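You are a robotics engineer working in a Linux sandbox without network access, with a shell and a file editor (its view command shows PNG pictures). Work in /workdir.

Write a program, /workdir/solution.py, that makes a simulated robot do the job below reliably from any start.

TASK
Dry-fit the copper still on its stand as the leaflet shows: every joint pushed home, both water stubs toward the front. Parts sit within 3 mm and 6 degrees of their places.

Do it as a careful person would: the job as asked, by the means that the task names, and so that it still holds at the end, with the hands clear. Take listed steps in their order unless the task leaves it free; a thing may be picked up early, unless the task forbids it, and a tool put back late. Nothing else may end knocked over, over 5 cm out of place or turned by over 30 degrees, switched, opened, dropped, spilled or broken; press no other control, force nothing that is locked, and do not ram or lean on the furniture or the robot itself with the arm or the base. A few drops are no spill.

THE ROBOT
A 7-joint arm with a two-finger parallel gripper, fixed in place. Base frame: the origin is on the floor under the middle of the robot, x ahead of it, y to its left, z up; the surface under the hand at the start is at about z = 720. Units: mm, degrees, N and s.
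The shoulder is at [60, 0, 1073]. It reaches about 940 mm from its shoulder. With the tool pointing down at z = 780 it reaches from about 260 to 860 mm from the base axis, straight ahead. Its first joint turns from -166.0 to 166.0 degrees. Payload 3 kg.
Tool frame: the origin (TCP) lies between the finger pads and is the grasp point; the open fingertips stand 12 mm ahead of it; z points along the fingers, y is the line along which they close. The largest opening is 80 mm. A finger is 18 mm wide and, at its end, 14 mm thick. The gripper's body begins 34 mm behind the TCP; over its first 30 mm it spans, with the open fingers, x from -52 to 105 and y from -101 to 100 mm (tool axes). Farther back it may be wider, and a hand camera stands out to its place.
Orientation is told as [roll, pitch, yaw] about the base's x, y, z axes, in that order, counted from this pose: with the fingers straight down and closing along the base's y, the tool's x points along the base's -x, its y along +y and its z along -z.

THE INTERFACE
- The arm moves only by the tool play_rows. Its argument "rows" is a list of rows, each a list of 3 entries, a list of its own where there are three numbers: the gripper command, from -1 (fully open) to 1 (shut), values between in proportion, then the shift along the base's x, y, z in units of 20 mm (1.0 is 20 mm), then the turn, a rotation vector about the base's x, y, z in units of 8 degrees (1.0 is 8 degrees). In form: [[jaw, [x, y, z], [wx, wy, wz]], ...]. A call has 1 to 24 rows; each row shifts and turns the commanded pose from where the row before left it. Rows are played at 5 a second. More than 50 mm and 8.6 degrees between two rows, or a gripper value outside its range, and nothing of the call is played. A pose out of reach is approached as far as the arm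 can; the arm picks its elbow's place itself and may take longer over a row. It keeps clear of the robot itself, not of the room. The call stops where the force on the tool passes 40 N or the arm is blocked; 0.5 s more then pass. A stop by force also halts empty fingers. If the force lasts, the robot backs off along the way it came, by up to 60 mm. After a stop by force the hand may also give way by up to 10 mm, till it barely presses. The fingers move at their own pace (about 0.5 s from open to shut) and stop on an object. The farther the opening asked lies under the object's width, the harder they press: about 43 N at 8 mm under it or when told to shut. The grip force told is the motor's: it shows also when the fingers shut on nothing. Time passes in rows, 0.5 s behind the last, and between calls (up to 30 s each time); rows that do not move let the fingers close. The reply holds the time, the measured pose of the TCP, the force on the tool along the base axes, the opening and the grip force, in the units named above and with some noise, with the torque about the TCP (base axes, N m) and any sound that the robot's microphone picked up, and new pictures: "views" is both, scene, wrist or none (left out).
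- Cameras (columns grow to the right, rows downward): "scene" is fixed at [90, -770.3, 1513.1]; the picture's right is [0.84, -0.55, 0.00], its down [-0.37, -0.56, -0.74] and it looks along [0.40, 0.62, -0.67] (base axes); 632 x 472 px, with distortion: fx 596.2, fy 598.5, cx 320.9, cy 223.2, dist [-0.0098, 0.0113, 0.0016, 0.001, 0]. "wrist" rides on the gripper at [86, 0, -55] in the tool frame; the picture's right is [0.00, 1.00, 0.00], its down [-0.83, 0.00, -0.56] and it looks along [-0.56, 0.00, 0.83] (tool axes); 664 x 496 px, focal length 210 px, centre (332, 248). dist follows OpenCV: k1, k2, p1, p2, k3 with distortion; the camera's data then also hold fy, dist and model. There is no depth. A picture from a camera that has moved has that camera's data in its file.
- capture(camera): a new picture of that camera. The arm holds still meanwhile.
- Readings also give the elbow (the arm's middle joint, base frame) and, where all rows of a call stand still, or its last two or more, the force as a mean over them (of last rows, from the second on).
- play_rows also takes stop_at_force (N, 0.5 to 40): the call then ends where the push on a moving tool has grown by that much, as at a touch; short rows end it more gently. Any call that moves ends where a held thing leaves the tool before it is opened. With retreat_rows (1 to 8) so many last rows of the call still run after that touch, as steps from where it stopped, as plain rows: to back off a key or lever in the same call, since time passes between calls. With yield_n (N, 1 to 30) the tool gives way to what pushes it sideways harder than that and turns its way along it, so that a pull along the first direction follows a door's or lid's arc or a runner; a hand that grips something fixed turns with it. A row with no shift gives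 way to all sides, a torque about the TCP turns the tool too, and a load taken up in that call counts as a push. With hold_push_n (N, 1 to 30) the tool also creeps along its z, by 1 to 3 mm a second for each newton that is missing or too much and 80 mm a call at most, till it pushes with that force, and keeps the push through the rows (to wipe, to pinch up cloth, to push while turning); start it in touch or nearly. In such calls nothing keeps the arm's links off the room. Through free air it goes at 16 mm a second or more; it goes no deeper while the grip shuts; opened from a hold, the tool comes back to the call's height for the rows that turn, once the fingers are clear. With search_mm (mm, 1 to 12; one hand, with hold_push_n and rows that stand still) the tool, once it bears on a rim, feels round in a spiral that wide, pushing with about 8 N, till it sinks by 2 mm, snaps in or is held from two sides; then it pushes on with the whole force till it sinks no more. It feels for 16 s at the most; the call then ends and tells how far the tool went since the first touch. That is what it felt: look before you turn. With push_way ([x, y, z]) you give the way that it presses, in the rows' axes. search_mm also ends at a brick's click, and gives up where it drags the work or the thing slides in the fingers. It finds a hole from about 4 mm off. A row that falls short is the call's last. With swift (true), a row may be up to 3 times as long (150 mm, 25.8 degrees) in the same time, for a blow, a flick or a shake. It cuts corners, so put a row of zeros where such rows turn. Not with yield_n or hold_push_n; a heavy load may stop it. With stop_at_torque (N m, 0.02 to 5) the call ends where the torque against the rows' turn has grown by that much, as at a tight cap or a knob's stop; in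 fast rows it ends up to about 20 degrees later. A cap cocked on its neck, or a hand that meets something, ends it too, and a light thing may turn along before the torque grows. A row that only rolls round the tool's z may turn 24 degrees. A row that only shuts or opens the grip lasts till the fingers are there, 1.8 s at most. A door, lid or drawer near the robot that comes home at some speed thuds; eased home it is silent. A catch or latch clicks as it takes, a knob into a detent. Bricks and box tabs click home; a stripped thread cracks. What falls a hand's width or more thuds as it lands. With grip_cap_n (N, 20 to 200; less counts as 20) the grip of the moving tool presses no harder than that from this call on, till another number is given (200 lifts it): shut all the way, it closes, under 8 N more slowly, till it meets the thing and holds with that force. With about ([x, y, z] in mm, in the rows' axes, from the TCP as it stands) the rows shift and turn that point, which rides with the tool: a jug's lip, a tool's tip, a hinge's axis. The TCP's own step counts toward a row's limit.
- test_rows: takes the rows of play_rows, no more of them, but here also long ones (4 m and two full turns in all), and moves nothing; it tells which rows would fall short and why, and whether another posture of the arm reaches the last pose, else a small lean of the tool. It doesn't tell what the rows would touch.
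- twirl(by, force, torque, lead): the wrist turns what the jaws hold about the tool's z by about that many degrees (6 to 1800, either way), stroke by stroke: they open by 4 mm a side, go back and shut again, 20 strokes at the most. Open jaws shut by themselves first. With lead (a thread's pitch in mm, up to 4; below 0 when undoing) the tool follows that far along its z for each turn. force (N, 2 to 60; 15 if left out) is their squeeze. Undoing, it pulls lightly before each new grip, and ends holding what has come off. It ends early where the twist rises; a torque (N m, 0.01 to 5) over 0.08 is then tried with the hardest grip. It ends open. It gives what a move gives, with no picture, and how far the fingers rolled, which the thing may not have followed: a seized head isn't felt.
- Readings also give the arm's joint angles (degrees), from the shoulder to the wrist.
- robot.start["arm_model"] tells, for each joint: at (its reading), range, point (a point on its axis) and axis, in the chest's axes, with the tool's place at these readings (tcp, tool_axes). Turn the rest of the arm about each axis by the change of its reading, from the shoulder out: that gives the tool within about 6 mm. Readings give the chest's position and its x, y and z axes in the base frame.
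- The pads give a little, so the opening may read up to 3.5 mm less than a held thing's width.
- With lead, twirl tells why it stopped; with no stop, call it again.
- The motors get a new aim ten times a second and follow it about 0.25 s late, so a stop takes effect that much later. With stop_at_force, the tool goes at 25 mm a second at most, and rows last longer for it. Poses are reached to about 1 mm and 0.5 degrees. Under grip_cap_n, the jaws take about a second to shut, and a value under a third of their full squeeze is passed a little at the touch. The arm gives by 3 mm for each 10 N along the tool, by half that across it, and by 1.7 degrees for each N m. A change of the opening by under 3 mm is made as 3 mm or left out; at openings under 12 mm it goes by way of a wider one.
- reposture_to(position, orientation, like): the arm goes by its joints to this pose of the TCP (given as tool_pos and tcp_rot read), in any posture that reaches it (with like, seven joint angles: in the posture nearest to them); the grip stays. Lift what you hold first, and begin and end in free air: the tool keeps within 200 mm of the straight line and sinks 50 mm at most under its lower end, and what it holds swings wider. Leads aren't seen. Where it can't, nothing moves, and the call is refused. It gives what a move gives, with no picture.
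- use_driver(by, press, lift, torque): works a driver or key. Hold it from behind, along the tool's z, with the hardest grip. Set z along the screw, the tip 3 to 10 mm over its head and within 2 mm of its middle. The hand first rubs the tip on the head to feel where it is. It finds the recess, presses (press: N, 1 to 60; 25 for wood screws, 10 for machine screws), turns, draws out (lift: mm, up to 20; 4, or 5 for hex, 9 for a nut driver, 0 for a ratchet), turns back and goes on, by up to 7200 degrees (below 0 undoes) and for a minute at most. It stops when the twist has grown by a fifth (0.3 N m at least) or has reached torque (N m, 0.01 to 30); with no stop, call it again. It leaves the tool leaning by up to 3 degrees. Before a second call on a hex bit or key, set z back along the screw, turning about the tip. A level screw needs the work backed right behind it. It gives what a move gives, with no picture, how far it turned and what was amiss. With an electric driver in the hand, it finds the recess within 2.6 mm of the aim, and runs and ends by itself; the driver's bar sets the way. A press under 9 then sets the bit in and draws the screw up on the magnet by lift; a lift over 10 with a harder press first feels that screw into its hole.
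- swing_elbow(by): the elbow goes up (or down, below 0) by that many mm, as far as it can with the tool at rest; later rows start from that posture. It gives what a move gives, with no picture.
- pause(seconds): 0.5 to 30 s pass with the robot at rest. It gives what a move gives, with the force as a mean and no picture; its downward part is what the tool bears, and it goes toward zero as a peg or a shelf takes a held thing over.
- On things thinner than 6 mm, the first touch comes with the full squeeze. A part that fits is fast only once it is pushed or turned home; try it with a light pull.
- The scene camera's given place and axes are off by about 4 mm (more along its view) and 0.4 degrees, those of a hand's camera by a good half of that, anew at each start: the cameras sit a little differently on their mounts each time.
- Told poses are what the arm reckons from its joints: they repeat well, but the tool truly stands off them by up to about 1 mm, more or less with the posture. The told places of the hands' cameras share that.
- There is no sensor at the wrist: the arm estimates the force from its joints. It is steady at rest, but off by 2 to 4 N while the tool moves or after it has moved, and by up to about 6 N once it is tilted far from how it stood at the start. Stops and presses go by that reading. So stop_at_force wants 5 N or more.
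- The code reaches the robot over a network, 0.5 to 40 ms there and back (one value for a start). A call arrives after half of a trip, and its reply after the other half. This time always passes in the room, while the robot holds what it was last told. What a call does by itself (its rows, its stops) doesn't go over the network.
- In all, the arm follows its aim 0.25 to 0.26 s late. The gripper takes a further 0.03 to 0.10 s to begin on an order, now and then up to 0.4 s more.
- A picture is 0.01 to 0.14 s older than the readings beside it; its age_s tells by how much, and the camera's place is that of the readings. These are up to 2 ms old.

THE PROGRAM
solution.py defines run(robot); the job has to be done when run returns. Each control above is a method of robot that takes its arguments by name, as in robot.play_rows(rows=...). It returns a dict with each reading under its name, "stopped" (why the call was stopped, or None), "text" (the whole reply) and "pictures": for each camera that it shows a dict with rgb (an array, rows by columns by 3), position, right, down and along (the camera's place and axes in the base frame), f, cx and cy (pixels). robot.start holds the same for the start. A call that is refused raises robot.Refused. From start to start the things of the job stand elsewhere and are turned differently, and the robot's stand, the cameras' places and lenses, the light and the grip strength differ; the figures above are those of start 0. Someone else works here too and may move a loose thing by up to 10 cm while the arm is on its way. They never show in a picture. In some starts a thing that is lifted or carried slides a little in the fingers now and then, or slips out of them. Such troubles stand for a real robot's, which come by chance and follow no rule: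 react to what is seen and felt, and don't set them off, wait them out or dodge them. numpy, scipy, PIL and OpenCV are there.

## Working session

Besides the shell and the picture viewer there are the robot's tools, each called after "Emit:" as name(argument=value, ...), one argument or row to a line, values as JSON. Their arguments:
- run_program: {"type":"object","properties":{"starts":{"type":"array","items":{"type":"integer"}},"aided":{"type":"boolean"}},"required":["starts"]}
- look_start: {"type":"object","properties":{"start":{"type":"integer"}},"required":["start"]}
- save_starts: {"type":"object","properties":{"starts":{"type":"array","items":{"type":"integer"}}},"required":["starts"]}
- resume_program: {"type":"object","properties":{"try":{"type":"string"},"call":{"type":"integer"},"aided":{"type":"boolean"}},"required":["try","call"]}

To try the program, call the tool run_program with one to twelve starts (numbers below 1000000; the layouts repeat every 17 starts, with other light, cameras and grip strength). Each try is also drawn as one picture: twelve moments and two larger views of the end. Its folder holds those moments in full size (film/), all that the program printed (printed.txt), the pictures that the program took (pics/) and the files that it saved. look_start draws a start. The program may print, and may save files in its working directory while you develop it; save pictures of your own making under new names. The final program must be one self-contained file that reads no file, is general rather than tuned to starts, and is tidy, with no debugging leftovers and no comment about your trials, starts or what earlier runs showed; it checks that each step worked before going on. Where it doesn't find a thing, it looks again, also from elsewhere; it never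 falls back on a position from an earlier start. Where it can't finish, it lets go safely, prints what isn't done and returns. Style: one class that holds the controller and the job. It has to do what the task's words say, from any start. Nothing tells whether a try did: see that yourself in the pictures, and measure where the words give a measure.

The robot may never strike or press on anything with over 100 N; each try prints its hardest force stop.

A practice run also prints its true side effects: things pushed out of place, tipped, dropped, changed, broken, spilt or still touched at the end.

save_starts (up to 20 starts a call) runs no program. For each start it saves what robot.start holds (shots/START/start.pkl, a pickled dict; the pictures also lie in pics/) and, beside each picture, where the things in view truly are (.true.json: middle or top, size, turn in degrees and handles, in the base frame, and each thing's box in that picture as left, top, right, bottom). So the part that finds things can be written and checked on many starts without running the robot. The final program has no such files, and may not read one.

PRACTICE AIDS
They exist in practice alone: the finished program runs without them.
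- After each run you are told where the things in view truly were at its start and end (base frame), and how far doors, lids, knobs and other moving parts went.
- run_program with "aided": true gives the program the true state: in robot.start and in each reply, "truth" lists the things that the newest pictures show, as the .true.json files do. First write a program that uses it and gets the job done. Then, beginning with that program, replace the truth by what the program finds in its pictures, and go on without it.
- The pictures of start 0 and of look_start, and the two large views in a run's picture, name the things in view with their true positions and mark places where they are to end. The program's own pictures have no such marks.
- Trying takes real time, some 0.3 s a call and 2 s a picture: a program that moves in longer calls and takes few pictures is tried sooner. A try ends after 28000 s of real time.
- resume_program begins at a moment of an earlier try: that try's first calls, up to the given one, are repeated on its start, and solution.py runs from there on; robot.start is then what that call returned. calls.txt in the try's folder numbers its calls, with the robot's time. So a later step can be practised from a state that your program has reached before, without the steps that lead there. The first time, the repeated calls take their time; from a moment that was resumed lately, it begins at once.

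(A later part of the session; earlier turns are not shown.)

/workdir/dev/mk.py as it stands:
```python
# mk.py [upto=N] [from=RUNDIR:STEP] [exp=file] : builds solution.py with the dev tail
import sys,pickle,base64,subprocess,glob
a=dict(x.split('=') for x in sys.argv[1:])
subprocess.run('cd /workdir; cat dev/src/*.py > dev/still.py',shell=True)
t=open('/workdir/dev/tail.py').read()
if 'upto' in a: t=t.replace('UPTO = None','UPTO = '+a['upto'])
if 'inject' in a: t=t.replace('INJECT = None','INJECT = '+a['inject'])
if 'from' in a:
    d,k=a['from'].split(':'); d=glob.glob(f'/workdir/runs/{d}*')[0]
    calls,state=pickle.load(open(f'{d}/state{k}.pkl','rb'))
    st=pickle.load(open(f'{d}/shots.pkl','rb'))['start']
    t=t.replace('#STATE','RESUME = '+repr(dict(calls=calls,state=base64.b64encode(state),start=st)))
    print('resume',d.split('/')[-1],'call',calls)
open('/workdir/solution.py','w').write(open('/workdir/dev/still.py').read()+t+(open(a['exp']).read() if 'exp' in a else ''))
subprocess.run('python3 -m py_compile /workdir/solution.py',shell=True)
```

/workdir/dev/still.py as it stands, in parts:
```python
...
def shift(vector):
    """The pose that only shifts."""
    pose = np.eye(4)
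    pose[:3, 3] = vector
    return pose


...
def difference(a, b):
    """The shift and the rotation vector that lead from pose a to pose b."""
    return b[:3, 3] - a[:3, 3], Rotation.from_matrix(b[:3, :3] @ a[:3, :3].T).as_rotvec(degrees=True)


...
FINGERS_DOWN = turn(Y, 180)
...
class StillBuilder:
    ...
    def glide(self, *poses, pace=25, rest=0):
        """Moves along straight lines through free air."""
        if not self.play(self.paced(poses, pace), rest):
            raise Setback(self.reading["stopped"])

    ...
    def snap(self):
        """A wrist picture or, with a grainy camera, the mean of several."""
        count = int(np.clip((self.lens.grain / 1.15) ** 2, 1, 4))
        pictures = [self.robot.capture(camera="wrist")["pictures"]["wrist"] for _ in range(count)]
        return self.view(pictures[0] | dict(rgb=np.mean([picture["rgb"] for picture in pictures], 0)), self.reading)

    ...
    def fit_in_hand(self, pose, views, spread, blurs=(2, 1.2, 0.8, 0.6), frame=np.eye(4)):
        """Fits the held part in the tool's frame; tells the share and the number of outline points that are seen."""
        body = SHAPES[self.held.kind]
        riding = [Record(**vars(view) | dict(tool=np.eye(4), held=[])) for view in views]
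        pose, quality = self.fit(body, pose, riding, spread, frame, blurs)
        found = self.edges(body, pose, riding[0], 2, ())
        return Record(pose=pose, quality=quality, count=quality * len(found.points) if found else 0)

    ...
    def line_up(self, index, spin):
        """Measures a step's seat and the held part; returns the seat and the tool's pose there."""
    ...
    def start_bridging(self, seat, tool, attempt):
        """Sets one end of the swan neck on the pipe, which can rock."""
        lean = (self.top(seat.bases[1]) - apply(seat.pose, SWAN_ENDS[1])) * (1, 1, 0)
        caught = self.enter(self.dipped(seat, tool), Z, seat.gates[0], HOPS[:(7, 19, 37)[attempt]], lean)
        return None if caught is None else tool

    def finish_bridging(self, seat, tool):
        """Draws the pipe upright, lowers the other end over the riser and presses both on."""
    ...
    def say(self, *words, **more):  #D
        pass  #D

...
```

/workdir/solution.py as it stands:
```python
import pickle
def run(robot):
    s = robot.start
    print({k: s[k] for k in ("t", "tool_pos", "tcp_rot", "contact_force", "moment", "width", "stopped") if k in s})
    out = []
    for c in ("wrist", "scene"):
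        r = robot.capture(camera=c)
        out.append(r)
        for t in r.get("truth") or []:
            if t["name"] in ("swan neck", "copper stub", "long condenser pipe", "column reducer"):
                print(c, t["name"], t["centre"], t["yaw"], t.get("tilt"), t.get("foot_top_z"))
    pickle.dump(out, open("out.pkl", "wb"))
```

```bash
cd /workdir; for f in runs/02[0-8]*/log.txt runs/030*/log.txt; do awk -v f=$f '/plan swan neck/{on=1} on&&/enter|levelled|push|SLID|SETBACK/{s=s " | " $5 " " $6 " " $7 " " $8 " " $9 " " $10 " " $11 " " $12} /checkpoint 14/{on=0} END{if(s) print substr(f,6,13), s}' $f; done | cut -c1-330 | tail -60
```

```text
020_start121/  | enter 13 [ 0.39 -1.92 0. ] 8.25 | levelled [0. 0.] [-0.21 -0.31 -0.03] [-0.18 -0.01 | push 12 -0.03 True F [-3. -0. 1.]
020_start122/  | SETBACK injected drop at [ 120. -232. 306.] | SETBACK no swan neck was found F [-2. | SETBACK no swan neck was found F [-2. | SETBACK no swan neck was found F [-3. | SETBACK no swan neck was found F [-2. | SETBACK no swan neck was found F [-4. | SETBACK no swan neck was found F [-3.
020_start123/  | SETBACK the swan neck slipped out of the | SETBACK the swan neck slipped out of the | enter 13 [ 0.3 -1.81 0. ] 11.49 | enter 13 [-0.3 -2.16 0. ] 11.59 [ | enter 13 [ 0.91 -2.16 0. ] 11.39 | enter 13 [-0.3 -1.46 0. ] 12.29 [1.06 | enter 13 [ 0.91 -1.46 0. ] 12.29 | enter 13 [ 0.3 -2.51 0. ] 11.69 | enter 13 [ 0.
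020_start125/  | enter 13 [-1.54 0.8 0. ] 9.04 [ | levelled [0. 0.] [-0.17 -0.18 -0. ] [ | push 12 2.00 True F [2. 2. 0.] | push 22 2.00 True F [2. 2. 2.]
020_start127/  | SETBACK no room for the hand at the | enter 13 [-2.73 0.7 0. ] 8.43 [ | levelled [0. 0.] [ 0.02 0.02 -0.09] [-0.21 | push 12 0.01 True F [ 0. -2.
020_start128/  | SETBACK injected drop at [-107. -219. 300.] F | enter 13 [-0.48 -0.73 0. ] 10.61 [0.34 | enter 13 [-1.09 -1.08 0. ] 10.51 [ | enter 13 [ 0.12 -1.08 0. ] 10.51 | enter 13 [-1.09 -0.38 0. ] 10.81 [ | enter 13 [ 0.12 -0.38 0. ] 10.51 | enter 13 [-0.48 -1.43 0. ] 10.41 [0.64 | enter 13 [-0.48 -0.03 0. ] 10.51 [ | en
020_start129/  | SETBACK the swan neck slipped out of the | SETBACK the swan neck slipped out of the | SLID 0.38 [ 3.57 0.03 -2.17] [-0.84 9.87 | SETBACK no room for the hand at the | SETBACK no room for the hand at the | enter 13 [-0.72 -1. 0. ] 10.15 [ | levelled [0. 0.] [1.52 0.93 5.06] [ 1.36 | levelled [-0.5 0.87] [ 1.67 -0
020_start130/  | SETBACK the swan neck slipped out of the | enter 13 [-1.92 -3.04 0. ] 7.80 [0.05 | levelled [0. 0.] [0.74 0.12 0.06] [0.26 0.26 | push 12 -0.44 True F [ 0. -2.
020_start131/  | SETBACK the swan neck slipped out of the | enter 13 [-2.75 -0.77 0. ] 8.16 [-0.07 | levelled [0. 0.] [-0.23 0.26 0.74] [ 0.27 | push 12 5.44 True F [-2. -1. 4.] | push 22 4.24 True F [-1. 1. -0.]
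020_start132/  | SETBACK the swan neck slipped out of the | SETBACK no way to get at the swan | SETBACK no way to get at the swan | SETBACK no way to get at the swan | SETBACK no way to get at the swan | SETBACK no way to get at the swan | SETBACK no way to get at the swan
025_start141/  | SETBACK the swan neck slipped out of the | SETBACK the swan neck slipped out of the | SETBACK a part is no longer where it
025_start142/  | SETBACK a part is no longer where it | enter 13 [-0.46 -0.28 0. ] 7.89 [-0.36 | levelled [0. 0.] [-0.17 0.14 -0.07] [-0.12 -0.19 | push 12 -0.27 True F [-1. 0. 4.]
025_start143/  | enter 13 [-0.11 -0.63 0. ] 8.11 [ | levelled [0. 0.] [-0.38 -0.13 0.1 ] [0.13 | push 12 0.30 True F [-1. -2. 3.]
025_start144/  | SETBACK no room for the hand at the | SLID 0.68 [-0.76 -0.01 -1.79] [ 0.02 -0.02 | enter 13 [-3.48 -1.36 0. ] 7.89 [0.08 | levelled [0. 0.] [-0.22 -0.2 -0.08] [0.25 0.18 | push 12 0.12 True F [1. 0. 2.]
025_start145/  | enter 13 [ 0.94 -1.91 0. ] 8.08 | levelled [0. 0.] [ 0.12 0.06 -0.05] [ | push 12 1.45 True F [ 1. -3.
025_start146/  | enter 13 [-1.98 -1.66 0. ] 8.29 [ | levelled [0. 0.] [-0.37 0.03 0.15] [ 0.21 | push 12 -0.55 True F [-2. 0. 1.]
025_start147/  | enter 13 [0.41 0.54 0. ] 8.00 [ | levelled [0. 0.] [0.15 0.27 0.17] [0.07 0.07 | push 12 0.77 True F [-1. 1. 1.]
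025_start148/  | enter 13 [-1.16 -1.19 0. ] 8.19 [-0.24 | levelled [0. 0.] [0.24 0.07 0.85] [ 0.38 | push 12 3.75 True F [-0. -1. -2.] | push 22 -3.25 False F [ 1. 0.
025_start149/  | enter 13 [ 0.34 -2.22 0. ] 8.32 | levelled [0. 0.] [-0.14 0.17 0.2 ] [ | push 12 0.40 True F [-0. 2. 1.]
025_start150/  | enter 13 [-0.42 -0.07 0. ] 7.89 [ | levelled [0. 0.] [-0.29 -0. 0.07] [ 0.06 | push 12 -0.93 True F [ 1. 1.
025_start151/  | enter 13 [-0.37 -1.35 0. ] 7.97 [ | levelled [0. 0.] [ 0.2 -0.1 -0.24] [ | push 12 -0.84 True F [0. 1. 1.]
025_start152/  | enter 13 [-0.59 -1.34 0. ] 8.08 [0.06 | levelled [0. 0.] [ 0.19 -0.01 -0.02] [ | push 12 0.08 True F [0. 2. 1.]
026_start153/  | SLID 0.75 [-0.48 0.07 0.26] [0.54 2.61 0.14] | enter 13 [-0.9 -0.93 0. ] 8.05 [ | levelled [0. 0.] [ 0.67 -0.14 -0.32] [-0.07 | push 12 0.18 True F [ 1. -0.
026_start154/  | enter 13 [-0.87 -2.47 0. ] 7.77 [ | levelled [0. 0.] [ 0.23 -0.46 0.81] [ | push 12 2.51 True F [ 1. -4. | push 22 2.51 True F [-2. -2. 2.]
026_start155/  | enter 13 [-1.81 -3.21 0. ] 8.36 [ | levelled [0. 0.] [ 0.42 -0.22 -0.09] [-0.01 | push 12 0.31 True F [ 1. 1.
026_start156/  | enter 13 [-1.04 1.33 0. ] 8.14 [ | levelled [0. 0.] [ 0. -0.64 0.52] [0.03 | push 12 -0.48 True F [2. 2. 2.]
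026_start157/  | enter 13 [-0.95 -1.18 0. ] 8.02 [-0.06 | levelled [0. 0.] [ 0.4 -0.39 0.41] [0.06 | push 12 -0.79 True F [-0. 0. 1.]
026_start158/  | enter 13 [-0.49 -1.15 0. ] 8.17 [0.24 | levelled [0. 0.] [ 0.41 0.12 -0.21] [ | push 12 -0.31 True F [1. 1. 2.]
026_start159/  | enter 13 [-0.89 0.25 0. ] 8.77 [-0.04 | levelled [0. 0.] [ 0.42 -0.32 1.34] [ | levelled [-0.5 0.87] [0.27 0.18 2.04] [ 0.6 | levelled [-0.5 -0.87] [-0.03 -0.21 -0.16] [-0.1 0.1 | push 12 1.84 True F [0. 0. 2.] | push 22 1.84 True F [ 1. -0.
026_start160/  | enter 13 [-0.62 0.3 0. ] 8.07 [0.1 | levelled [0. 0.] [-0.17 0.06 0.12] [ 0. | push 12 -1.58 True F [2. 1. 2.]
026_start161/  | SETBACK no clear way for the arm F | SLID 0.71 [0.11 0.05 1.57] [ 1.75 -0.2 | enter 13 [-0.18 0.08 0. ] 7.99 [-0.18 | levelled [0. 0.] [ 0.06 -0.61 -0.24] [ | push 12 0.86 True F [-1. 0. 2.]
026_start163/  | enter 13 [0.18 0.08 0. ] 8.04 [0.47 | levelled [0. 0.] [-0.17 -0.21 0.34] [ 0.07 | push 12 -1.66 True F [-1. 0. 1.]
026_start164/  | enter 13 [-0.37 -1.5 0. ] 7.59 [ | levelled [0. 0.] [ 0.22 -0.02 0.37] [ | push 12 0.57 True F [ 1. -2.
027_start162/  | enter 13 [-0.2 -1.03 0. ] 7.91 [ | levelled [0. 0.] [ 0.22 -0.03 0.01] [-0.04 | push 12 -0.09 True F [ 1. -0.
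027_start165/  | enter 13 [-0.29 -0.66 0. ] 8.10 [-0.28 | levelled [0. 0.] [-0.28 0.24 -0.11] [-0.13 0. | push 12 -1.21 True F [-1. -2. -0.]
027_start166/  | enter 13 [-0.57 -0.3 0. ] 7.62 [0.31 | levelled [0. 0.] [ 0.32 -0.04 -0.41] [-0.07 | push 12 0.39 True F [-2. 3. -1.]
027_start167/  | enter 13 [-1.64 0.43 0. ] 8.18 [-0. | levelled [0. 0.] [ 0.55 -0.05 0.63] [0.37 | push 12 -0.57 True F [-2. 1. 0.]
027_start168/  | SETBACK the swan neck slipped out of the | SETBACK no clear way for the arm F | enter 13 [-0.13 -1.58 0. ] 8.37 [ | levelled [0. 0.] [-0.34 -0.24 0.56] [0.35 0.07 | push 12 0.26 True F [-0. 1. 2.]
027_start169/  | enter 13 [0.1 0.21 0. ] 7.77 [ | levelled [0. 0.] [0.4 0.25 0.62] [-0.14 0.29 | push 12 0.12 True F [ 3. -2.
027_start170/  | enter 13 [-0.4 -0.09 0. ] 7.94 [-0.02 | levelled [0. 0.] [-0.34 -0.15 -0.23] [-0.1 0.01 | push 12 0.27 True F [-2. 0. 2.]
027_start171/  | SLID 0.51 [-0.81 -0.33 2.88] [-1.96 1.69 -0.42] | enter 13 [ 0.29 -1.93 0. ] 7.52 | levelled [0. 0.] [ 0.28 -0.1 -0.07] [ | push 12 2.43 True F [-1. -1. 1.] | push 22 2.43 True F [-1. -1. 1.]
027_start172/  | SETBACK a part is no longer where it | enter 13 [-0.89 -1.61 0. ] 7.74 [ | levelled [0. 0.] [ 0.04 -0.14 -0.45] [0.07 | push 12 0.25 True F [-0. -1. 1.]
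027_start173/  | enter 13 [-0.6 -0.34 0. ] 8.14 [-0.57 | levelled [0. 0.] [-0.19 -0.31 -0.08] [-0.07 -0. | push 12 0.22 True F [ 1. -1.
027_start174/  | enter 13 [-0.73 -0.73 0. ] 8.10 [-0.39 | levelled [0. 0.] [ 0.5 -0.07 -0.12] [0.07 | push 12 -0.62 True F [ 2. -0.
027_start175/  | enter 13 [-0.16 0.09 0. ] 7.92 [ | levelled [0. 0.] [-0.06 -0.49 0.68] [ 0.3 | push 12 -0.12 True F [0. 2. 1.]
028_start167/  | enter 13 [-1.2 -1.18 0. ] 8.00 [0.01 | levelled [0. 0.] [ 0.14 -0.21 -0.22] [-0.22 | push 12 -0.52 True F [-1. -1. -0.]
028_start171/  | SETBACK the swan neck slipped out of the | enter 13 [3.5 0.05 0. ] 11.42 [0.63 | enter 13 [ 2.9 -0.3 0. ] 11.42 | enter 13 [ 4.11 -0.3 0. ] 11.82 | enter 13 [2.9 0.4 0. ] 10.82 [ | enter 13 [4.11 0.4 0. ] 11.02 [ | enter 13 [ 3.5 -0.65 0. ] 11.02 | enter 13 [3.5 0.75 0. ] 10.82 [ | SLID 0.51 [-1.71 -0.38 4.75] [
028_start176/  | enter 13 [-0.74 -0.66 0. ] 8.30 [-0.37 | levelled [0. 0.] [-0.07 -0.66 0.1 ] [ | push 12 0.10 True F [2. 2. 2.]
028_start177/  | enter 13 [ 0.78 -0.99 0. ] 8.09 | levelled [0. 0.] [-0.26 0.1 0.21] [-0.16 -0.17 | push 12 0.41 True F [ 1. -0.
028_start178/  | SETBACK no clear way for the arm F | enter 13 [-0.55 0.34 0. ] 7.67 [-0.02 | levelled [0. 0.] [-0.33 -0.5 0.26] [-0.01 0.2 | push 12 -0.44 True F [-3. -0. -0.]
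028_start179/  | enter 13 [-0.88 -0.69 0. ] 7.89 [ | levelled [0. 0.] [-0.15 -0.13 0.08] [0.23 0.09 | push 12 0.18 True F [-0. -2. 1.]
028_start180/  | enter 13 [ 0.31 -1.31 0. ] 7.71 | levelled [0. 0.] [ 0.21 -0.18 0.38] [0. | push 12 -0.62 True F [-1. 0. 2.]
028_start181/  | enter 13 [ 0.5 -1.2 0. ] 8.04 | levelled [0. 0.] [ 0.86 -0.35 0.22] [ | push 12 0.62 True F [ 1. -0.
028_start182/  | enter 13 [-0.5 0.18 0. ] 7.89 [0.29 | levelled [0. 0.] [-0.38 0.13 -0.02] [ 0.12 | push 12 -0.82 True F [-1. -1. -0.]
028_start183/  | enter 13 [ 0.67 -2.5 0. ] 8.07 | levelled [0. 0.] [ 0.19 0.13 -0.03] [-0.07 | push 12 1.57 True F [ 0. -1. | push 22 1.27 True F [-0. -0. 0.]
028_start184/  | enter 13 [ 1.92 -2.46 0. ] 7.95 | levelled [0. 0.] [ 0.16 -0.02 -0.27] [0.32 | push 12 -0.57 True F [-1. 2. 4.]
028_start185/  | enter 13 [-0.02 -1.35 0. ] 8.19 [-0.04 | levelled [0. 0.] [ 0.21 0.16 -0.42] [0.21 | push 12 -0.52 True F [-0. 1. -0.]
030_start204/  | enter 13 [0.24 0.04 0. ] 8.15 [-0.07 | levelled [0. 0.] [-0.5 0.11 0.59] [-0.07 0.11 | push 12 0.59 True F [-2. 0. 2.]
030_start211/  | SETBACK no clear way for the arm F | SETBACK the swan neck slipped out of the | enter 13 [-0.42 -1.76 0. ] 6.65 [-0.23 | levelled [0. 0.] [0.67 0.31 0.07] [-0.14 0.14 | push 12 1.97 True F [ 1. -1. | push 22 1.77 True F [ 1. -1.
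```

```bash
cd /workdir; for r in 025_start148 020_start131 020_start129; do echo == $r; awk '/plan swan neck/{on=1} on' runs/$r/log.txt | cut -c1-190 | grep -v TRUTH | tail -22; done; grep -h " push " runs/02[5-8]*/log.txt runs/030*/log.txt | awk '{ if ($7+0 < -2.5 || $8=="False") print }' | cut -c1-120
```

```text
== 025_start148
[690 1060s 1825r v138] plan swan neck 1.40 [ 0.   0.  27.1] [-0.5   0.   -0.87] 180 F [ 1.  2. -2.]
[700 1074s 1838r v140] measure swan neck 0.50 [ 0.02  1.66 -3.53] [ 1.17  0.15 -0.34] | est-true [-0.36  1.24 -3.01] yaw 98.0/98 tilt 5/3.1 F [ 1. -2.  1.]
[704 1079s 1845r v140] gripped 15.60 15.60 [ 0.06  0.18 -0.02] [ 0.24 -0.15 -0.01] F [ 1. -1.  0.]
[705 1079s 1846r v141] held swan neck 0.55 0.38 F [ 1. -1.  0.]
[714 1093s 1864r v143] measure stub 0.00 [0. 0. 0.] [0. 0. 0.] | est-true [-0.21  0.1  -0.42] yaw 100.0/-176 tilt 0/0.3 F [ 1. -1. -0.]
[714 1093s 1864r v143] measure pipe 0.67 [-0.    0.   -0.41] [ 0.25 -0.27 -0.  ] | est-true [-0.86 -0.26 -0.79] yaw -138.0/-90 tilt 0/0.4 F [ 1. -1. -0.]
[714 1093s 1864r v143] held swan neck 0.53 0.51 F [ 1. -1. -0.]
[717 1097s 1868r v143] enter 13 [-1.16 -1.19  0.  ] 8.19 [-0.24  0.1 ] F [ 0. -0.  1.]
[719 1101s 1873r v143] levelled [0. 0.] [0.24 0.07 0.85] [ 0.38 -0.   -0.14] False F [ 0. -3.  3.]
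[721 1104s 1885r v143] push 12 3.75 True F [-0. -1. -2.]
[722 1107s 1899r v143] push 22 -3.25 False F [ 1.  0. 15.]
[729 1116s 1911r v145] inspect swan neck [0.69 0.67 0.63 0.62] [ 0.39  0.15 -0.28] [ -0.6    0.14 179.98] | est-true [0.07 0.37 0.35] yaw 90.0/90 tilt 0/0.4 F [ 0. -1.  1.]
[729 1116s 1911r v145] === checkpoint 14 F [ 0. -1.  1.]
[747 1136s 1934r v149] is_gone? tee 0.31 4 F [-1.  1. -1.]
[747 1136s 1935r v149] measure tee 0.43 [-0.    0.02  1.46] [ 4.89  0.04 10.33] | est-true [-0.8   0.28 -0.27] yaw -180.0/179 tilt 180/179.2 F [-1.  1. -1.]
[747 1136s 1935r v149] inspect lower water stub [0.42 0.42 0.28 0.36] [-0.39 -1.51  3.  ] [42.83 -9.2   2.71] | est-true [-0.75 -0.37  1.15] yaw 99.0/-101 tilt 85/98.6 F [-1.  1. -1.]
[747 1136s 1937r v149] measure tee 0.47 [-0.76  0.13  0.55] [-1.49  1.56  3.56] | est-true [-0.27  0.55 -0.28] yaw 179.0/179 tilt 0/1.4 F [-1.  1. -1.]
[747 1136s 1937r v149] inspect upper water stub [0.53 0.51 0.37 0.47] [-0.31 -1.43  0.58] [-104.7    -1.12   -5.2 ] | est-true [-0.26 -0.56  0.37] yaw -82.0/-94 tilt 95/95.6 F [-1.  1. -1.]
[747 1136s 1937r v149] === checkpoint 15 F [-1.  1. -1.]
== 020_start131
[1684 2239s 3875r v212] push 12 5.44 True F [-2. -1.  4.]
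[1685 2242s 3888r v212] push 22 4.24 True F [-1.  1. -0.]
[1692 2249s 3899r v214] inspect swan neck [0.68 0.66 0.63 0.61] [-0.32  0.82  0.74] [  0.2    0.2  179.95] | est-true [0.2  0.36 1.18] yaw 90.0/90 tilt 0/0.2 F [ 0. -0.  0.]
[1692 2249s 3899r v214] === checkpoint 14 F [ 0. -0.  0.]
[1701 2265s 3918r v215] STRAYED reposture [-46. -56.  23. 165.  53.  67. -92.] [-32. -52.  12. 167.  43.  58. -85.] F [-1. -0.  0.]
[1710 2275s 3929r v217] STRAYED reposture [-21. -71.  24. 166.  32.  44. -14.] [-52. -90.  40. 162.  64.  69. -37.] F [-2. -1. -0.]
[1711 2277s 3932r v217] STRAYED reposture [-19. -70.  23. 166.  28.  42. -11.] [-52. -89.  39. 162.  63.  69. -36.] F [-2. -2.  0.]
[1712 2279s 3935r v217] STRAYED reposture [-19. -70.  23. 166.  28.  42. -11.] [-53. -89.  39. 162.  64.  69. -37.] F [-2. -1. -0.]
[1713 2282s 3938r v217] STRAYED reposture [-19. -70.  23. 166.  28.  42. -11.] [-52. -89.  39. 162.  64.  69. -36.] F [-1. -1.  1.]
[1714 2284s 3941r v217] STRAYED reposture [-19. -70.  23. 166.  28.  42. -11.] [-53. -89.  39. 162.  64.  69. -37.] F [-2. -1.  1.]
[1714 2284s 3941r v217] SETBACK the arm does not take the planned posture F [-2. -1.  1.]
[1716 2287s 3943r v217] STRAYED reposture [-49. -54.  21. 145.  36.  66. -49.] [-65. -60.  30. 144.  48.  76. -58.] F [-2.  0.  1.]
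[1745 2316s 3981r v226] kit again 0.74 [ 0.04 -0.04 -0.16] [-0.02  0.    0.01] F [-1. -1. -2.]
[1745 2316s 3982r v226] stock: gone [] found [] F [-1. -1. -2.]
[1745 2316s 3982r v226] missing [] F [-1. -1. -2.]
[1745 2316s 3982r v226] === checkpoint 14 F [-1. -1. -2.]
[1750 2327s 3995r v227] STRAYED reposture [-46. -56.  23. 165.  53.  67. -92.] [-54. -59.  30. 164.  58.  73. -96.] F [-2.  0.  1.]
[1760 2336s 4008r v230] measure tee 0.48 [ 0.74  0.96 -0.35] [-0.03  0.72 -1.32] | est-true [-0.1  -0.13 -0.46] yaw 180.0/-180 tilt 180/179.2 F [-2.  1. -1.]
[1760 2336s 4009r v230] inspect lower water stub [0.46 0.45 0.43 0.4 ] [-0.67 -0.42  0.74] [45.26 -6.82  1.77] | est-true [-0.43 -0.27  0.4 ] yaw 100.0/-97 tilt 84/96.8 F [-2.  1. -1.]
[1760 2336s 4009r v230] measure tee 0.52 [ 0.08 -0.02  0.41] [-0.36  1.38 -1.33] | est-true [-0.48  0.07  0.11] yaw -179.0/180 tilt 0/1.6 F [-2.  1. -1.]
[1760 2336s 4010r v230] inspect upper water stub [0.55 0.52 0.35 0.49] [-0.04 -1.32  0.35] [-104.99   -2.91   -4.2 ] | est-true [-0.24 -0.64 -0.18] yaw -82.0/-93 tilt 95/94.9 F [-2.  1. -1.]
[1760 2336s 4010r v230] === checkpoint 15 F [-2.  1. -1.]
== 020_start129
[838 1344s 2481r v171] levelled [ 0.5  -0.87] [ 1.27 -1.27  5.26] [ 1.2   1.25 -0.39] True F [-3.  2.  3.]
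[843 1350s 2501r v171] levelled [-1.  0.] [ 1.22 -0.27  4.76] [ 0.9   0.16 -0.3 ] True F [-2.  2.  1.]
[846 1354s 2515r v171] levelled [1. 0.] [0.92 0.33 2.56] [ 0.78 -0.02 -0.1 ] True F [-2.  2.  1.]
[848 1358s 2531r v171] push 12 2.46 True F [-2.  2. -0.]
[849 1361s 2545r v171] push 22 -0.04 True F [-3.  1.  3.]
[856 1368s 2553r v173] inspect swan neck [0.74 0.72 0.15 0.67] [0.24 0.9  0.09] [ -1.55  -1.1  179.78] | est-true [-0.02 -0.13  0.57] yaw -45.0/135 tilt 0/1.2 F [-2.  2. -1.]
[856 1368s 2553r v173] === checkpoint 14 F [-2.  2. -1.]
[858 1376s 2560r v173] STRAYED reposture [  72.  -83.    2.  166. -102.   39. -164.] [ 45. -68.  42. 163.  83. -33.  54.] F [-3.  3.  1.]
[859 1377s 2562r v173] STRAYED reposture [ 50. -57.  35. 130. 100. -28.  18.] [ 45. -67.  42. 162.  84. -33.  53.] F [-2.  2.  1.]
[860 1379s 2564r v173] STRAYED reposture [ 50. -57.  35. 129. 100. -28.  18.] [ 38. -69.  51. 174.  79. -33.  71.] F [-2.  4.  1.]
[861 1380s 2566r v173] STRAYED reposture [ 33. -80.  55. 166.  83. -20.  72.] [ 38. -69.  52. 174.  81. -33.  70.] F [-2.  3.  1.]
[862 1382s 2568r v173] STRAYED reposture [ 32. -80.  57. 166.  86. -20.  70.] [ 37. -69.  52. 174.  83. -33.  69.] F [-2.  4.  1.]
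[862 1382s 2568r v173] SETBACK the arm does not take the planned posture F [-2.  4.  1.]
[891 1412s 2601r v182] kit again 0.82 [-0.07  0.05 -0.09] [-0.   -0.01 -0.02] F [-1.  1.  0.]
[891 1412s 2603r v182] stock: gone [] found [] F [-1.  1.  0.]
[891 1412s 2603r v182] missing [] F [-1.  1.  0.]
[891 1412s 2603r v182] === checkpoint 14 F [-1.  1.  0.]
[909 1434s 2629r v186] measure tee 0.60 [ 0.31 -0.25  0.18] [ 0.17  0.13 -2.05] | est-true [-0.9  -0.91 -0.96] yaw -135.0/-135 tilt 180/179.9 F [-3.  1.  1.]
[909 1434s 2630r v186] inspect lower water stub [0.59 0.59 0.21 0.54] [ 0.06 -0.18 -0.23] [35.15 28.61  2.28] | est-true [-0.57  0.16 -0.2 ] yaw -42.0/-49 tilt 95/94.7 F [-3.  1.  1.]
[909 1434s 2630r v186] measure tee 0.57 [-0.69  0.69 -0.04] [-0.1   0.75 -2.14] | est-true [-0.64 -0.82 -0.82] yaw -135.0/-137 tilt 1/0.5 F [-3.  1.  1.]
[909 1434s 2631r v186] inspect upper water stub [0.62 0.61 0.39 0.56] [ 0.92 -0.33  0.75] [107.88 102.84   4.8 ] | est-true [ 0.28 -0.7  -0.12] yaw 134.0/140 tilt 87/92.9 F [-3.  1.  1.]
[909 1434s 2631r v186] === checkpoint 15 F [-3.  1.  1.]
[722 1107s 1899r v143] push 22 -3.25 False F [ 1.  0. 15.]
[500 714s 1286r v93] push 22 -3.52 False F [-2.  4. 19.]
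```

```bash
cd /workdir; mkdir -p dev/exp; cat > dev/exp/swan1.py <<'EOF'


def experiment(b):
    swan = [p for p in b.parts if p.kind == "swan neck"][0]
    b.aim, b.opening = b.tool, 0
    swan.in_hand = inv(shift((0, 0, 27.1)) @ FINGERS_DOWN)
    swan.width, swan.opening = 15.0, 37.6
    b.held = swan
    swan.look = b.fit_in_hand(swan.in_hand, [b.snap()], (0.5, 0.3, 0.5, 0.5, 0.5, 0.5))
    b.say("look", swan.look.quality, *difference(swan.in_hand, swan.look.pose))
    play = b.play
    def traced(*a, **k):
        ok = play(*a, **k)
        r = b.robot.capture(camera="wrist")
        for t in r["truth"]:
            if t["name"] == "swan neck":
                b.say("   T", k, b.tool[:3, 3], b.reading["width"], b.reading["finger_force"], np.array(b.reading["moment"]), t["centre"], t["tilt"], t["foot_top_z"])
        return ok
    seat = b.seat(13)
    b.glide(shift(28 * Z) @ seat.pose @ inv(swan.in_hand))
    seat, tool = b.line_up(13, 0)
    b.say("tool", tool[:3, 3], *difference(inv(shift((0, 0, 27.1)) @ FINGERS_DOWN), swan.in_hand))
    b.play = traced
    entered = b.start_bridging(seat, tool, 0)
    if entered is not None:
        b.finish_bridging(seat, entered)
EOF
python3 dev/mk.py from=030_start211:13 exp=dev/exp/swan1.py
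```

```text
resume 030_start211 call 738
```

Emit:
resume_program(
  try="029_start211",
  call=747,
  aided=true,
)

```text
start 211: the program ran to its end; ended at 1299 s after 75 calls; force stops 0; side effects: still neck is still touched; picture: runs/034_start211/film.png
truly, at the start (base frame, mm): riveted copper boiler middle [238.0, 792.0, 772.0], turned 79.0 degrees; vapour cone middle [109.0, 654.0, 760.0], turned -32.0 degrees; still collar middle [385.0, 626.0, 745.0], turned -45.0 degrees; still cap middle [318.0, 559.0, 745.0], turned -45.0 degrees; column tube middle [638.0, 522.0, 740.0], turned -45.0 degrees; column reducer middle [255.0, 495.0, 766.0], turned -45.0 degrees; copper stub middle [717.0, 163.0, 755.0], turned -79.0 degrees; long condenser pipe middle [753.0, 272.0, 869.0], turned -45.0 degrees; jacket tee middle [638.0, 267.0, 761.0], turned -45.0 degrees; water jacket middle [806.0, 219.0, 792.0], turned -45.0 degrees; jacket tee middle [761.0, 202.0, 761.0], turned 45.0 degrees; copper stub middle [590.0, 187.0, 748.0], turned -45.0 degrees; copper stub middle [640.0, 138.0, 748.0], turned -45.0 degrees; swan neck middle [431.0, 233.0, 749.0], turned 135.0 degrees; still kit board middle [467.0, 403.0, 751.0], turned -45.0 degrees; still stand middle [491.0, 428.0, 772.0], turned -45.0 degrees
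truly, at the end (base frame, mm): riveted copper boiler middle [450.0, 464.0, 789.0], turned -45.0 degrees; vapour cone middle [447.0, 461.0, 852.0], turned 76.0 degrees; still collar middle [445.0, 459.0, 882.0], turned 15.0 degrees; still cap middle [444.0, 459.0, 898.0], turned 90.0 degrees; column tube middle [442.0, 457.0, 936.0], turned 166.0 degrees; column reducer middle [439.0, 454.0, 982.0], turned 75.0 degrees; copper stub middle [437.0, 452.0, 1026.0], turned -78.0 degrees; long condenser pipe middle [547.0, 349.0, 913.0], turned 105.0 degrees; jacket tee middle [547.0, 349.0, 844.0], turned -135.0 degrees; water jacket middle [547.0, 348.0, 915.0], turned -16.0 degrees; jacket tee middle [537.0, 339.0, 984.0], turned -136.0 degrees; copper stub middle [525.0, 328.0, 840.0], turned -49.0 degrees; copper stub middle [514.0, 317.0, 979.0], turned -26.0 degrees; swan neck middle [500.0, 409.0, 1052.0], turned 139.0 degrees; still stand middle [489.0, 426.0, 776.0], turned -45.0 degrees; still kit board middle [467.0, 403.0, 751.0], turned -45.0 degrees
fitted 13 t 1299.1 real 289 pics 3
```

```bash
cd /workdir; cat runs/034*/log.txt | grep -v TRUTH | cut -c1-250
```

```text
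[0 1242s 0r v0] grain 1.27 F [ 0. -2. -1.]
[739 1242s 1r v1] look 0.57 [-0.78  0.54 -0.73] [-0.39  0.82 -0.23] F [ 0. -2. -1.]
[745 1249s 14r v3] measure stub 0.59 [-0.54 -0.42 -0.22] [-0.  0. -0.] | est-true [ 0.13  0.02 -0.83] yaw -80.0/165 tilt 0/0.3 F [2. 1. 0.]
[745 1249s 14r v3] measure pipe 0.50 [-0.    0.   -0.25] [ 0.2  -0.04 -0.  ] | est-true [ 0.62  0.02 -0.79] yaw 118.0/-45 tilt 0/0.2 F [2. 1. 0.]
[745 1249s 14r v3] held swan neck 0.57 0.56 F [2. 1. 0.]
[745 1249s 14r v3] tool [ 504.33  414.49 1057.75] [-0.98  0.14 -1.52] [-0.    0.01  0.01] F [2. 1. 0.]
[747 1251s 17r v3]    T {} [ 505.8  411.7 1077.4] 14.70 36.00 [ 0.01  0.1  -0.01] [505.0, 412.0, 1071.0] 5 [1049.0, 1093.0] F [2. 0. 0.]
[749 1252s 20r v3]    T {'rest': 1} [ 505.6  413.  1077.3] 14.70 36.10 [0.06 0.12 0.  ] [505.0, 413.0, 1071.0] 5 [1049.0, 1093.0] F [ 2. -0. -0.]
[751 1253s 23r v3]    T {'rest': 1} [ 505.9  411.9 1077.1] 14.70 35.80 [ 0.01  0.13 -0.01] [505.0, 412.0, 1070.0] 5 [1047.0, 1093.0] F [ 2.  0. -1.]
[753 1254s 26r v3]    T {'rest': 1} [ 505.   412.1 1077.6] 14.70 35.70 [ 0.    0.1  -0.03] [504.0, 412.0, 1071.0] 5 [1048.0, 1093.0] F [ 2.  0. -0.]
[755 1256s 36r v3]    T {'rest': 1, 'stop_at_force': 8} [ 505.6  411.8 1069.8] 14.70 36.00 [0.02 0.12 0.11] [505.0, 412.0, 1063.0] 5 [1041.0, 1085.0] F [2. 0. 1.]
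[755 1256s 36r v3] enter 13 [ 0.36 -1.23  0.  ] 8.10 [-0.45  0.12] F [2. 0. 1.]
[757 1257s 42r v3]    T {} [ 505.8  412.9 1069.6] 14.70 36.00 [0.01 0.18 0.05] [505.0, 413.0, 1063.0] 5 [1041.0, 1085.0] F [ 3. -0.  1.]
[759 1258s 49r v3]    T {'rest': 1} [ 505.1  414.  1070.7] 14.70 36.00 [ 0.03 -0.01  0.06] [504.0, 414.0, 1064.0] 5 [1041.0, 1087.0] F [ 3. -1.  0.]
[761 1259s 56r v3]    T {'rest': 1} [ 505.3  413.9 1069. ] 14.70 35.80 [ 0.01 -0.02  0.1 ] [505.0, 414.0, 1062.0] 5 [1040.0, 1084.0] F [ 2. -0.  2.]
[763 1260s 63r v3]    T {'rest': 1} [ 505.7  412.7 1069.7] 14.70 36.00 [0.02 0.08 0.08] [505.0, 413.0, 1063.0] 5 [1040.0, 1086.0] F [2. 0. 1.]
[765 1263s 79r v3]    T {'rest': 1, 'stop_at_force': 6} [ 504.7  414.3 1068.3] 14.70 35.70 [-0.01  0.19  0.09] [504.0, 414.0, 1062.0] 4 [1042.0, 1082.0] F [4. 2. 4.]
[765 1263s 79r v3] levelled [0. 0.] [ 0.37 -0.19  2.55] [ 0.65  0.22 -0.03] False F [4. 2. 4.]
[767 1264s 86r v3]    T {} [ 504.9  414.1 1069.7] 14.70 36.00 [-0.03  0.02  0.08] [504.0, 414.0, 1063.0] 5 [1040.0, 1086.0] F [ 2.  0. -2.]
[769 1267s 103r v3]    T {'rest': 1, 'stop_at_force': 6} [ 504.6  414.5 1067.8] 14.70 36.00 [0.04 0.06 0.08] [504.0, 414.0, 1061.0] 5 [1041.0, 1082.0] F [4. 1. 0.]
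[769 1267s 103r v3] levelled [-0.5   0.87] [ 0.62 -0.6   2.05] [0.79 0.36 0.37] True F [4. 1. 0.]
[771 1268s 110r v3]    T {} [ 505.1  413.3 1069.9] 14.70 36.10 [-0.09  0.06  0.05] [504.0, 413.0, 1063.0] 7 [1041.0, 1086.0] F [ 3.  2. -2.]
[773 1269s 116r v3]    T {'rest': 1} [ 505.3  413.6 1070.4] 14.70 36.50 [0.   0.06 0.18] [504.0, 413.0, 1064.0] 8 [1041.0, 1087.0] F [ 5.  1. -1.]
[775 1270s 123r v3]    T {'rest': 1} [ 505.3  412.9 1069.9] 14.70 36.10 [-0.07  0.06  0.28] [504.0, 412.0, 1063.0] 8 [1040.0, 1087.0] F [ 6.  3. -0.]
[777 1272s 137r v3]    T {'rest': 1, 'stop_at_force': 6} [ 504.9  413.8 1067.7] 14.70 36.20 [0.3  0.28 0.21] [504.0, 413.0, 1062.0] 9 [1041.0, 1083.0] F [6. 0. 3.]
[777 1272s 137r v3] levelled [-0.5  -0.87] [ 0.92 -0.09  1.95] [0.57 0.29 0.27] False F [6. 0. 3.]
[779 1273s 144r v3]    T {} [ 505.7  414.3 1070.3] 14.70 36.00 [-0.07  0.    0.16] [505.0, 413.0, 1064.0] 11 [1040.0, 1088.0] F [ 5.  0. -2.]
[781 1274s 150r v3]    T {'rest': 1} [ 505.7  414.4 1070.2] 14.70 35.70 [-0.06  0.01  0.16] [504.0, 413.0, 1064.0] 11 [1040.0, 1088.0] F [ 5.  0. -2.]
[783 1275s 156r v3]    T {'rest': 1} [ 505.9  413.9 1069.1] 14.70 35.50 [-0.01  0.09  0.16] [505.0, 413.0, 1063.0] 10 [1040.0, 1086.0] F [ 5.  1. -1.]
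[785 1276s 162r v3]    T {'rest': 1} [ 505.9  413.7 1069. ] 14.70 36.10 [0.   0.1  0.18] [505.0, 413.0, 1063.0] 10 [1040.0, 1086.0] F [ 5.  1. -2.]
[787 1278s 175r v3]    T {'rest': 1, 'stop_at_force': 6} [ 505.2  414.3 1067.9] 14.70 36.20 [0.42 0.29 0.24] [504.0, 413.0, 1062.0] 10 [1041.0, 1083.0] F [ 5. -1.  4.]
[787 1278s 175r v3] levelled [0.5  0.87] [ 0.52 -0.8   2.15] [0.72 0.71 0.07] False F [ 5. -1.  4.]
[789 1279s 181r v3]    T {} [ 506.   413.3 1069.7] 14.70 35.90 [0.04 0.1  0.14] [505.0, 412.0, 1064.0] 11 [1040.0, 1087.0] F [ 5.  1. -2.]
[791 1280s 186r v3]    T {'rest': 1} [ 505.7  413.  1069.9] 14.70 36.30 [0.09 0.1  0.22] [504.0, 412.0, 1064.0] 11 [1040.0, 1087.0] F [ 5.  2. -1.]
[793 1283s 202r v3]    T {'rest': 1, 'stop_at_force': 6} [ 505.1  413.9 1067.9] 14.70 35.70 [0.2  0.08 0.04] [504.0, 413.0, 1062.0] 11 [1041.0, 1083.0] F [ 2. -0.  1.]
[793 1283s 202r v3] levelled [ 0.5  -0.87] [0.42 0.01 2.15] [0.79 0.78 0.07] True F [ 2. -0.  1.]
[795 1284s 208r v3]    T {} [ 505.2  414.1 1070. ] 14.70 36.10 [0.22 0.08 0.05] [504.0, 413.0, 1064.0] 11 [1041.0, 1087.0] F [ 4. -2.  0.]
[797 1285s 213r v3]    T {'rest': 1} [ 505.1  414.1 1070.3] 14.70 35.70 [0.08 0.03 0.12] [504.0, 413.0, 1064.0] 11 [1041.0, 1088.0] F [ 6. -0.  1.]
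[799 1286s 219r v3]    T {'rest': 1} [ 504.4  413.2 1069.7] 14.70 36.20 [0.02 0.07 0.18] [503.0, 412.0, 1063.0] 11 [1040.0, 1087.0] F [6. 2. 1.]
[801 1289s 232r v3]    T {'rest': 1, 'stop_at_force': 6} [ 504.8  415.5 1068.7] 15.00 36.10 [0.22 0.18 0.14] [503.0, 414.0, 1063.0] 16 [1042.0, 1084.0] F [6. 1. 4.]
[801 1289s 232r v3] levelled [-1.  0.] [1.17 1.01 2.95] [ 0.01 -0.14  0.37] False F [6. 1. 4.]
[803 1290s 238r v3]    T {} [ 506.2  414.8 1070.4] 14.70 35.70 [0.03 0.19 0.1 ] [504.0, 413.0, 1065.0] 18 [1041.0, 1088.0] F [ 5.  1. -1.]
[805 1291s 245r v3]    T {'rest': 1} [ 506.5  413.  1069.8] 14.70 36.60 [0.06 0.24 0.22] [504.0, 411.0, 1064.0] 18 [1039.0, 1088.0] F [6. 1. 1.]
[807 1292s 251r v3]    T {'rest': 1} [ 505.8  413.5 1069.4] 14.70 36.00 [0.11 0.17 0.24] [504.0, 412.0, 1063.0] 18 [1039.0, 1087.0] F [6. 1. 0.]
[809 1294s 265r v3]    T {'rest': 1, 'stop_at_force': 6} [ 505.8  414.4 1067.7] 15.00 36.10 [0.4  0.27 0.18] [503.0, 412.0, 1062.0] 20 [1039.0, 1084.0] F [ 5. -1.  4.]
[809 1294s 265r v3] levelled [1. 0.] [ 0.77 -0.09  1.95] [0.57 0.43 0.27] False F [ 5. -1.  4.]
[811 1295s 272r v3]    T {'rest': 1, 'stop_at_force': 10} [ 506.8  414.8 1066.2] 15.00 36.20 [ 0.44 -0.02  0.47] [504.0, 412.0, 1061.0] 26 [1037.0, 1085.0] F [ 7.  1. 10.]
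[813 1299s 289r v3]    T {'rest': 1, 'stop_at_force': 12} [ 505.8  415.7 1046.5] 15.60 35.80 [-0.07 -0.03  0.6 ] [500.0, 409.0, 1052.0] 99 [1029.0, 1075.0] F [6. 6. 2.]
[813 1299s 289r v3] push 12 -11.25 False F [6. 6. 2.]
```

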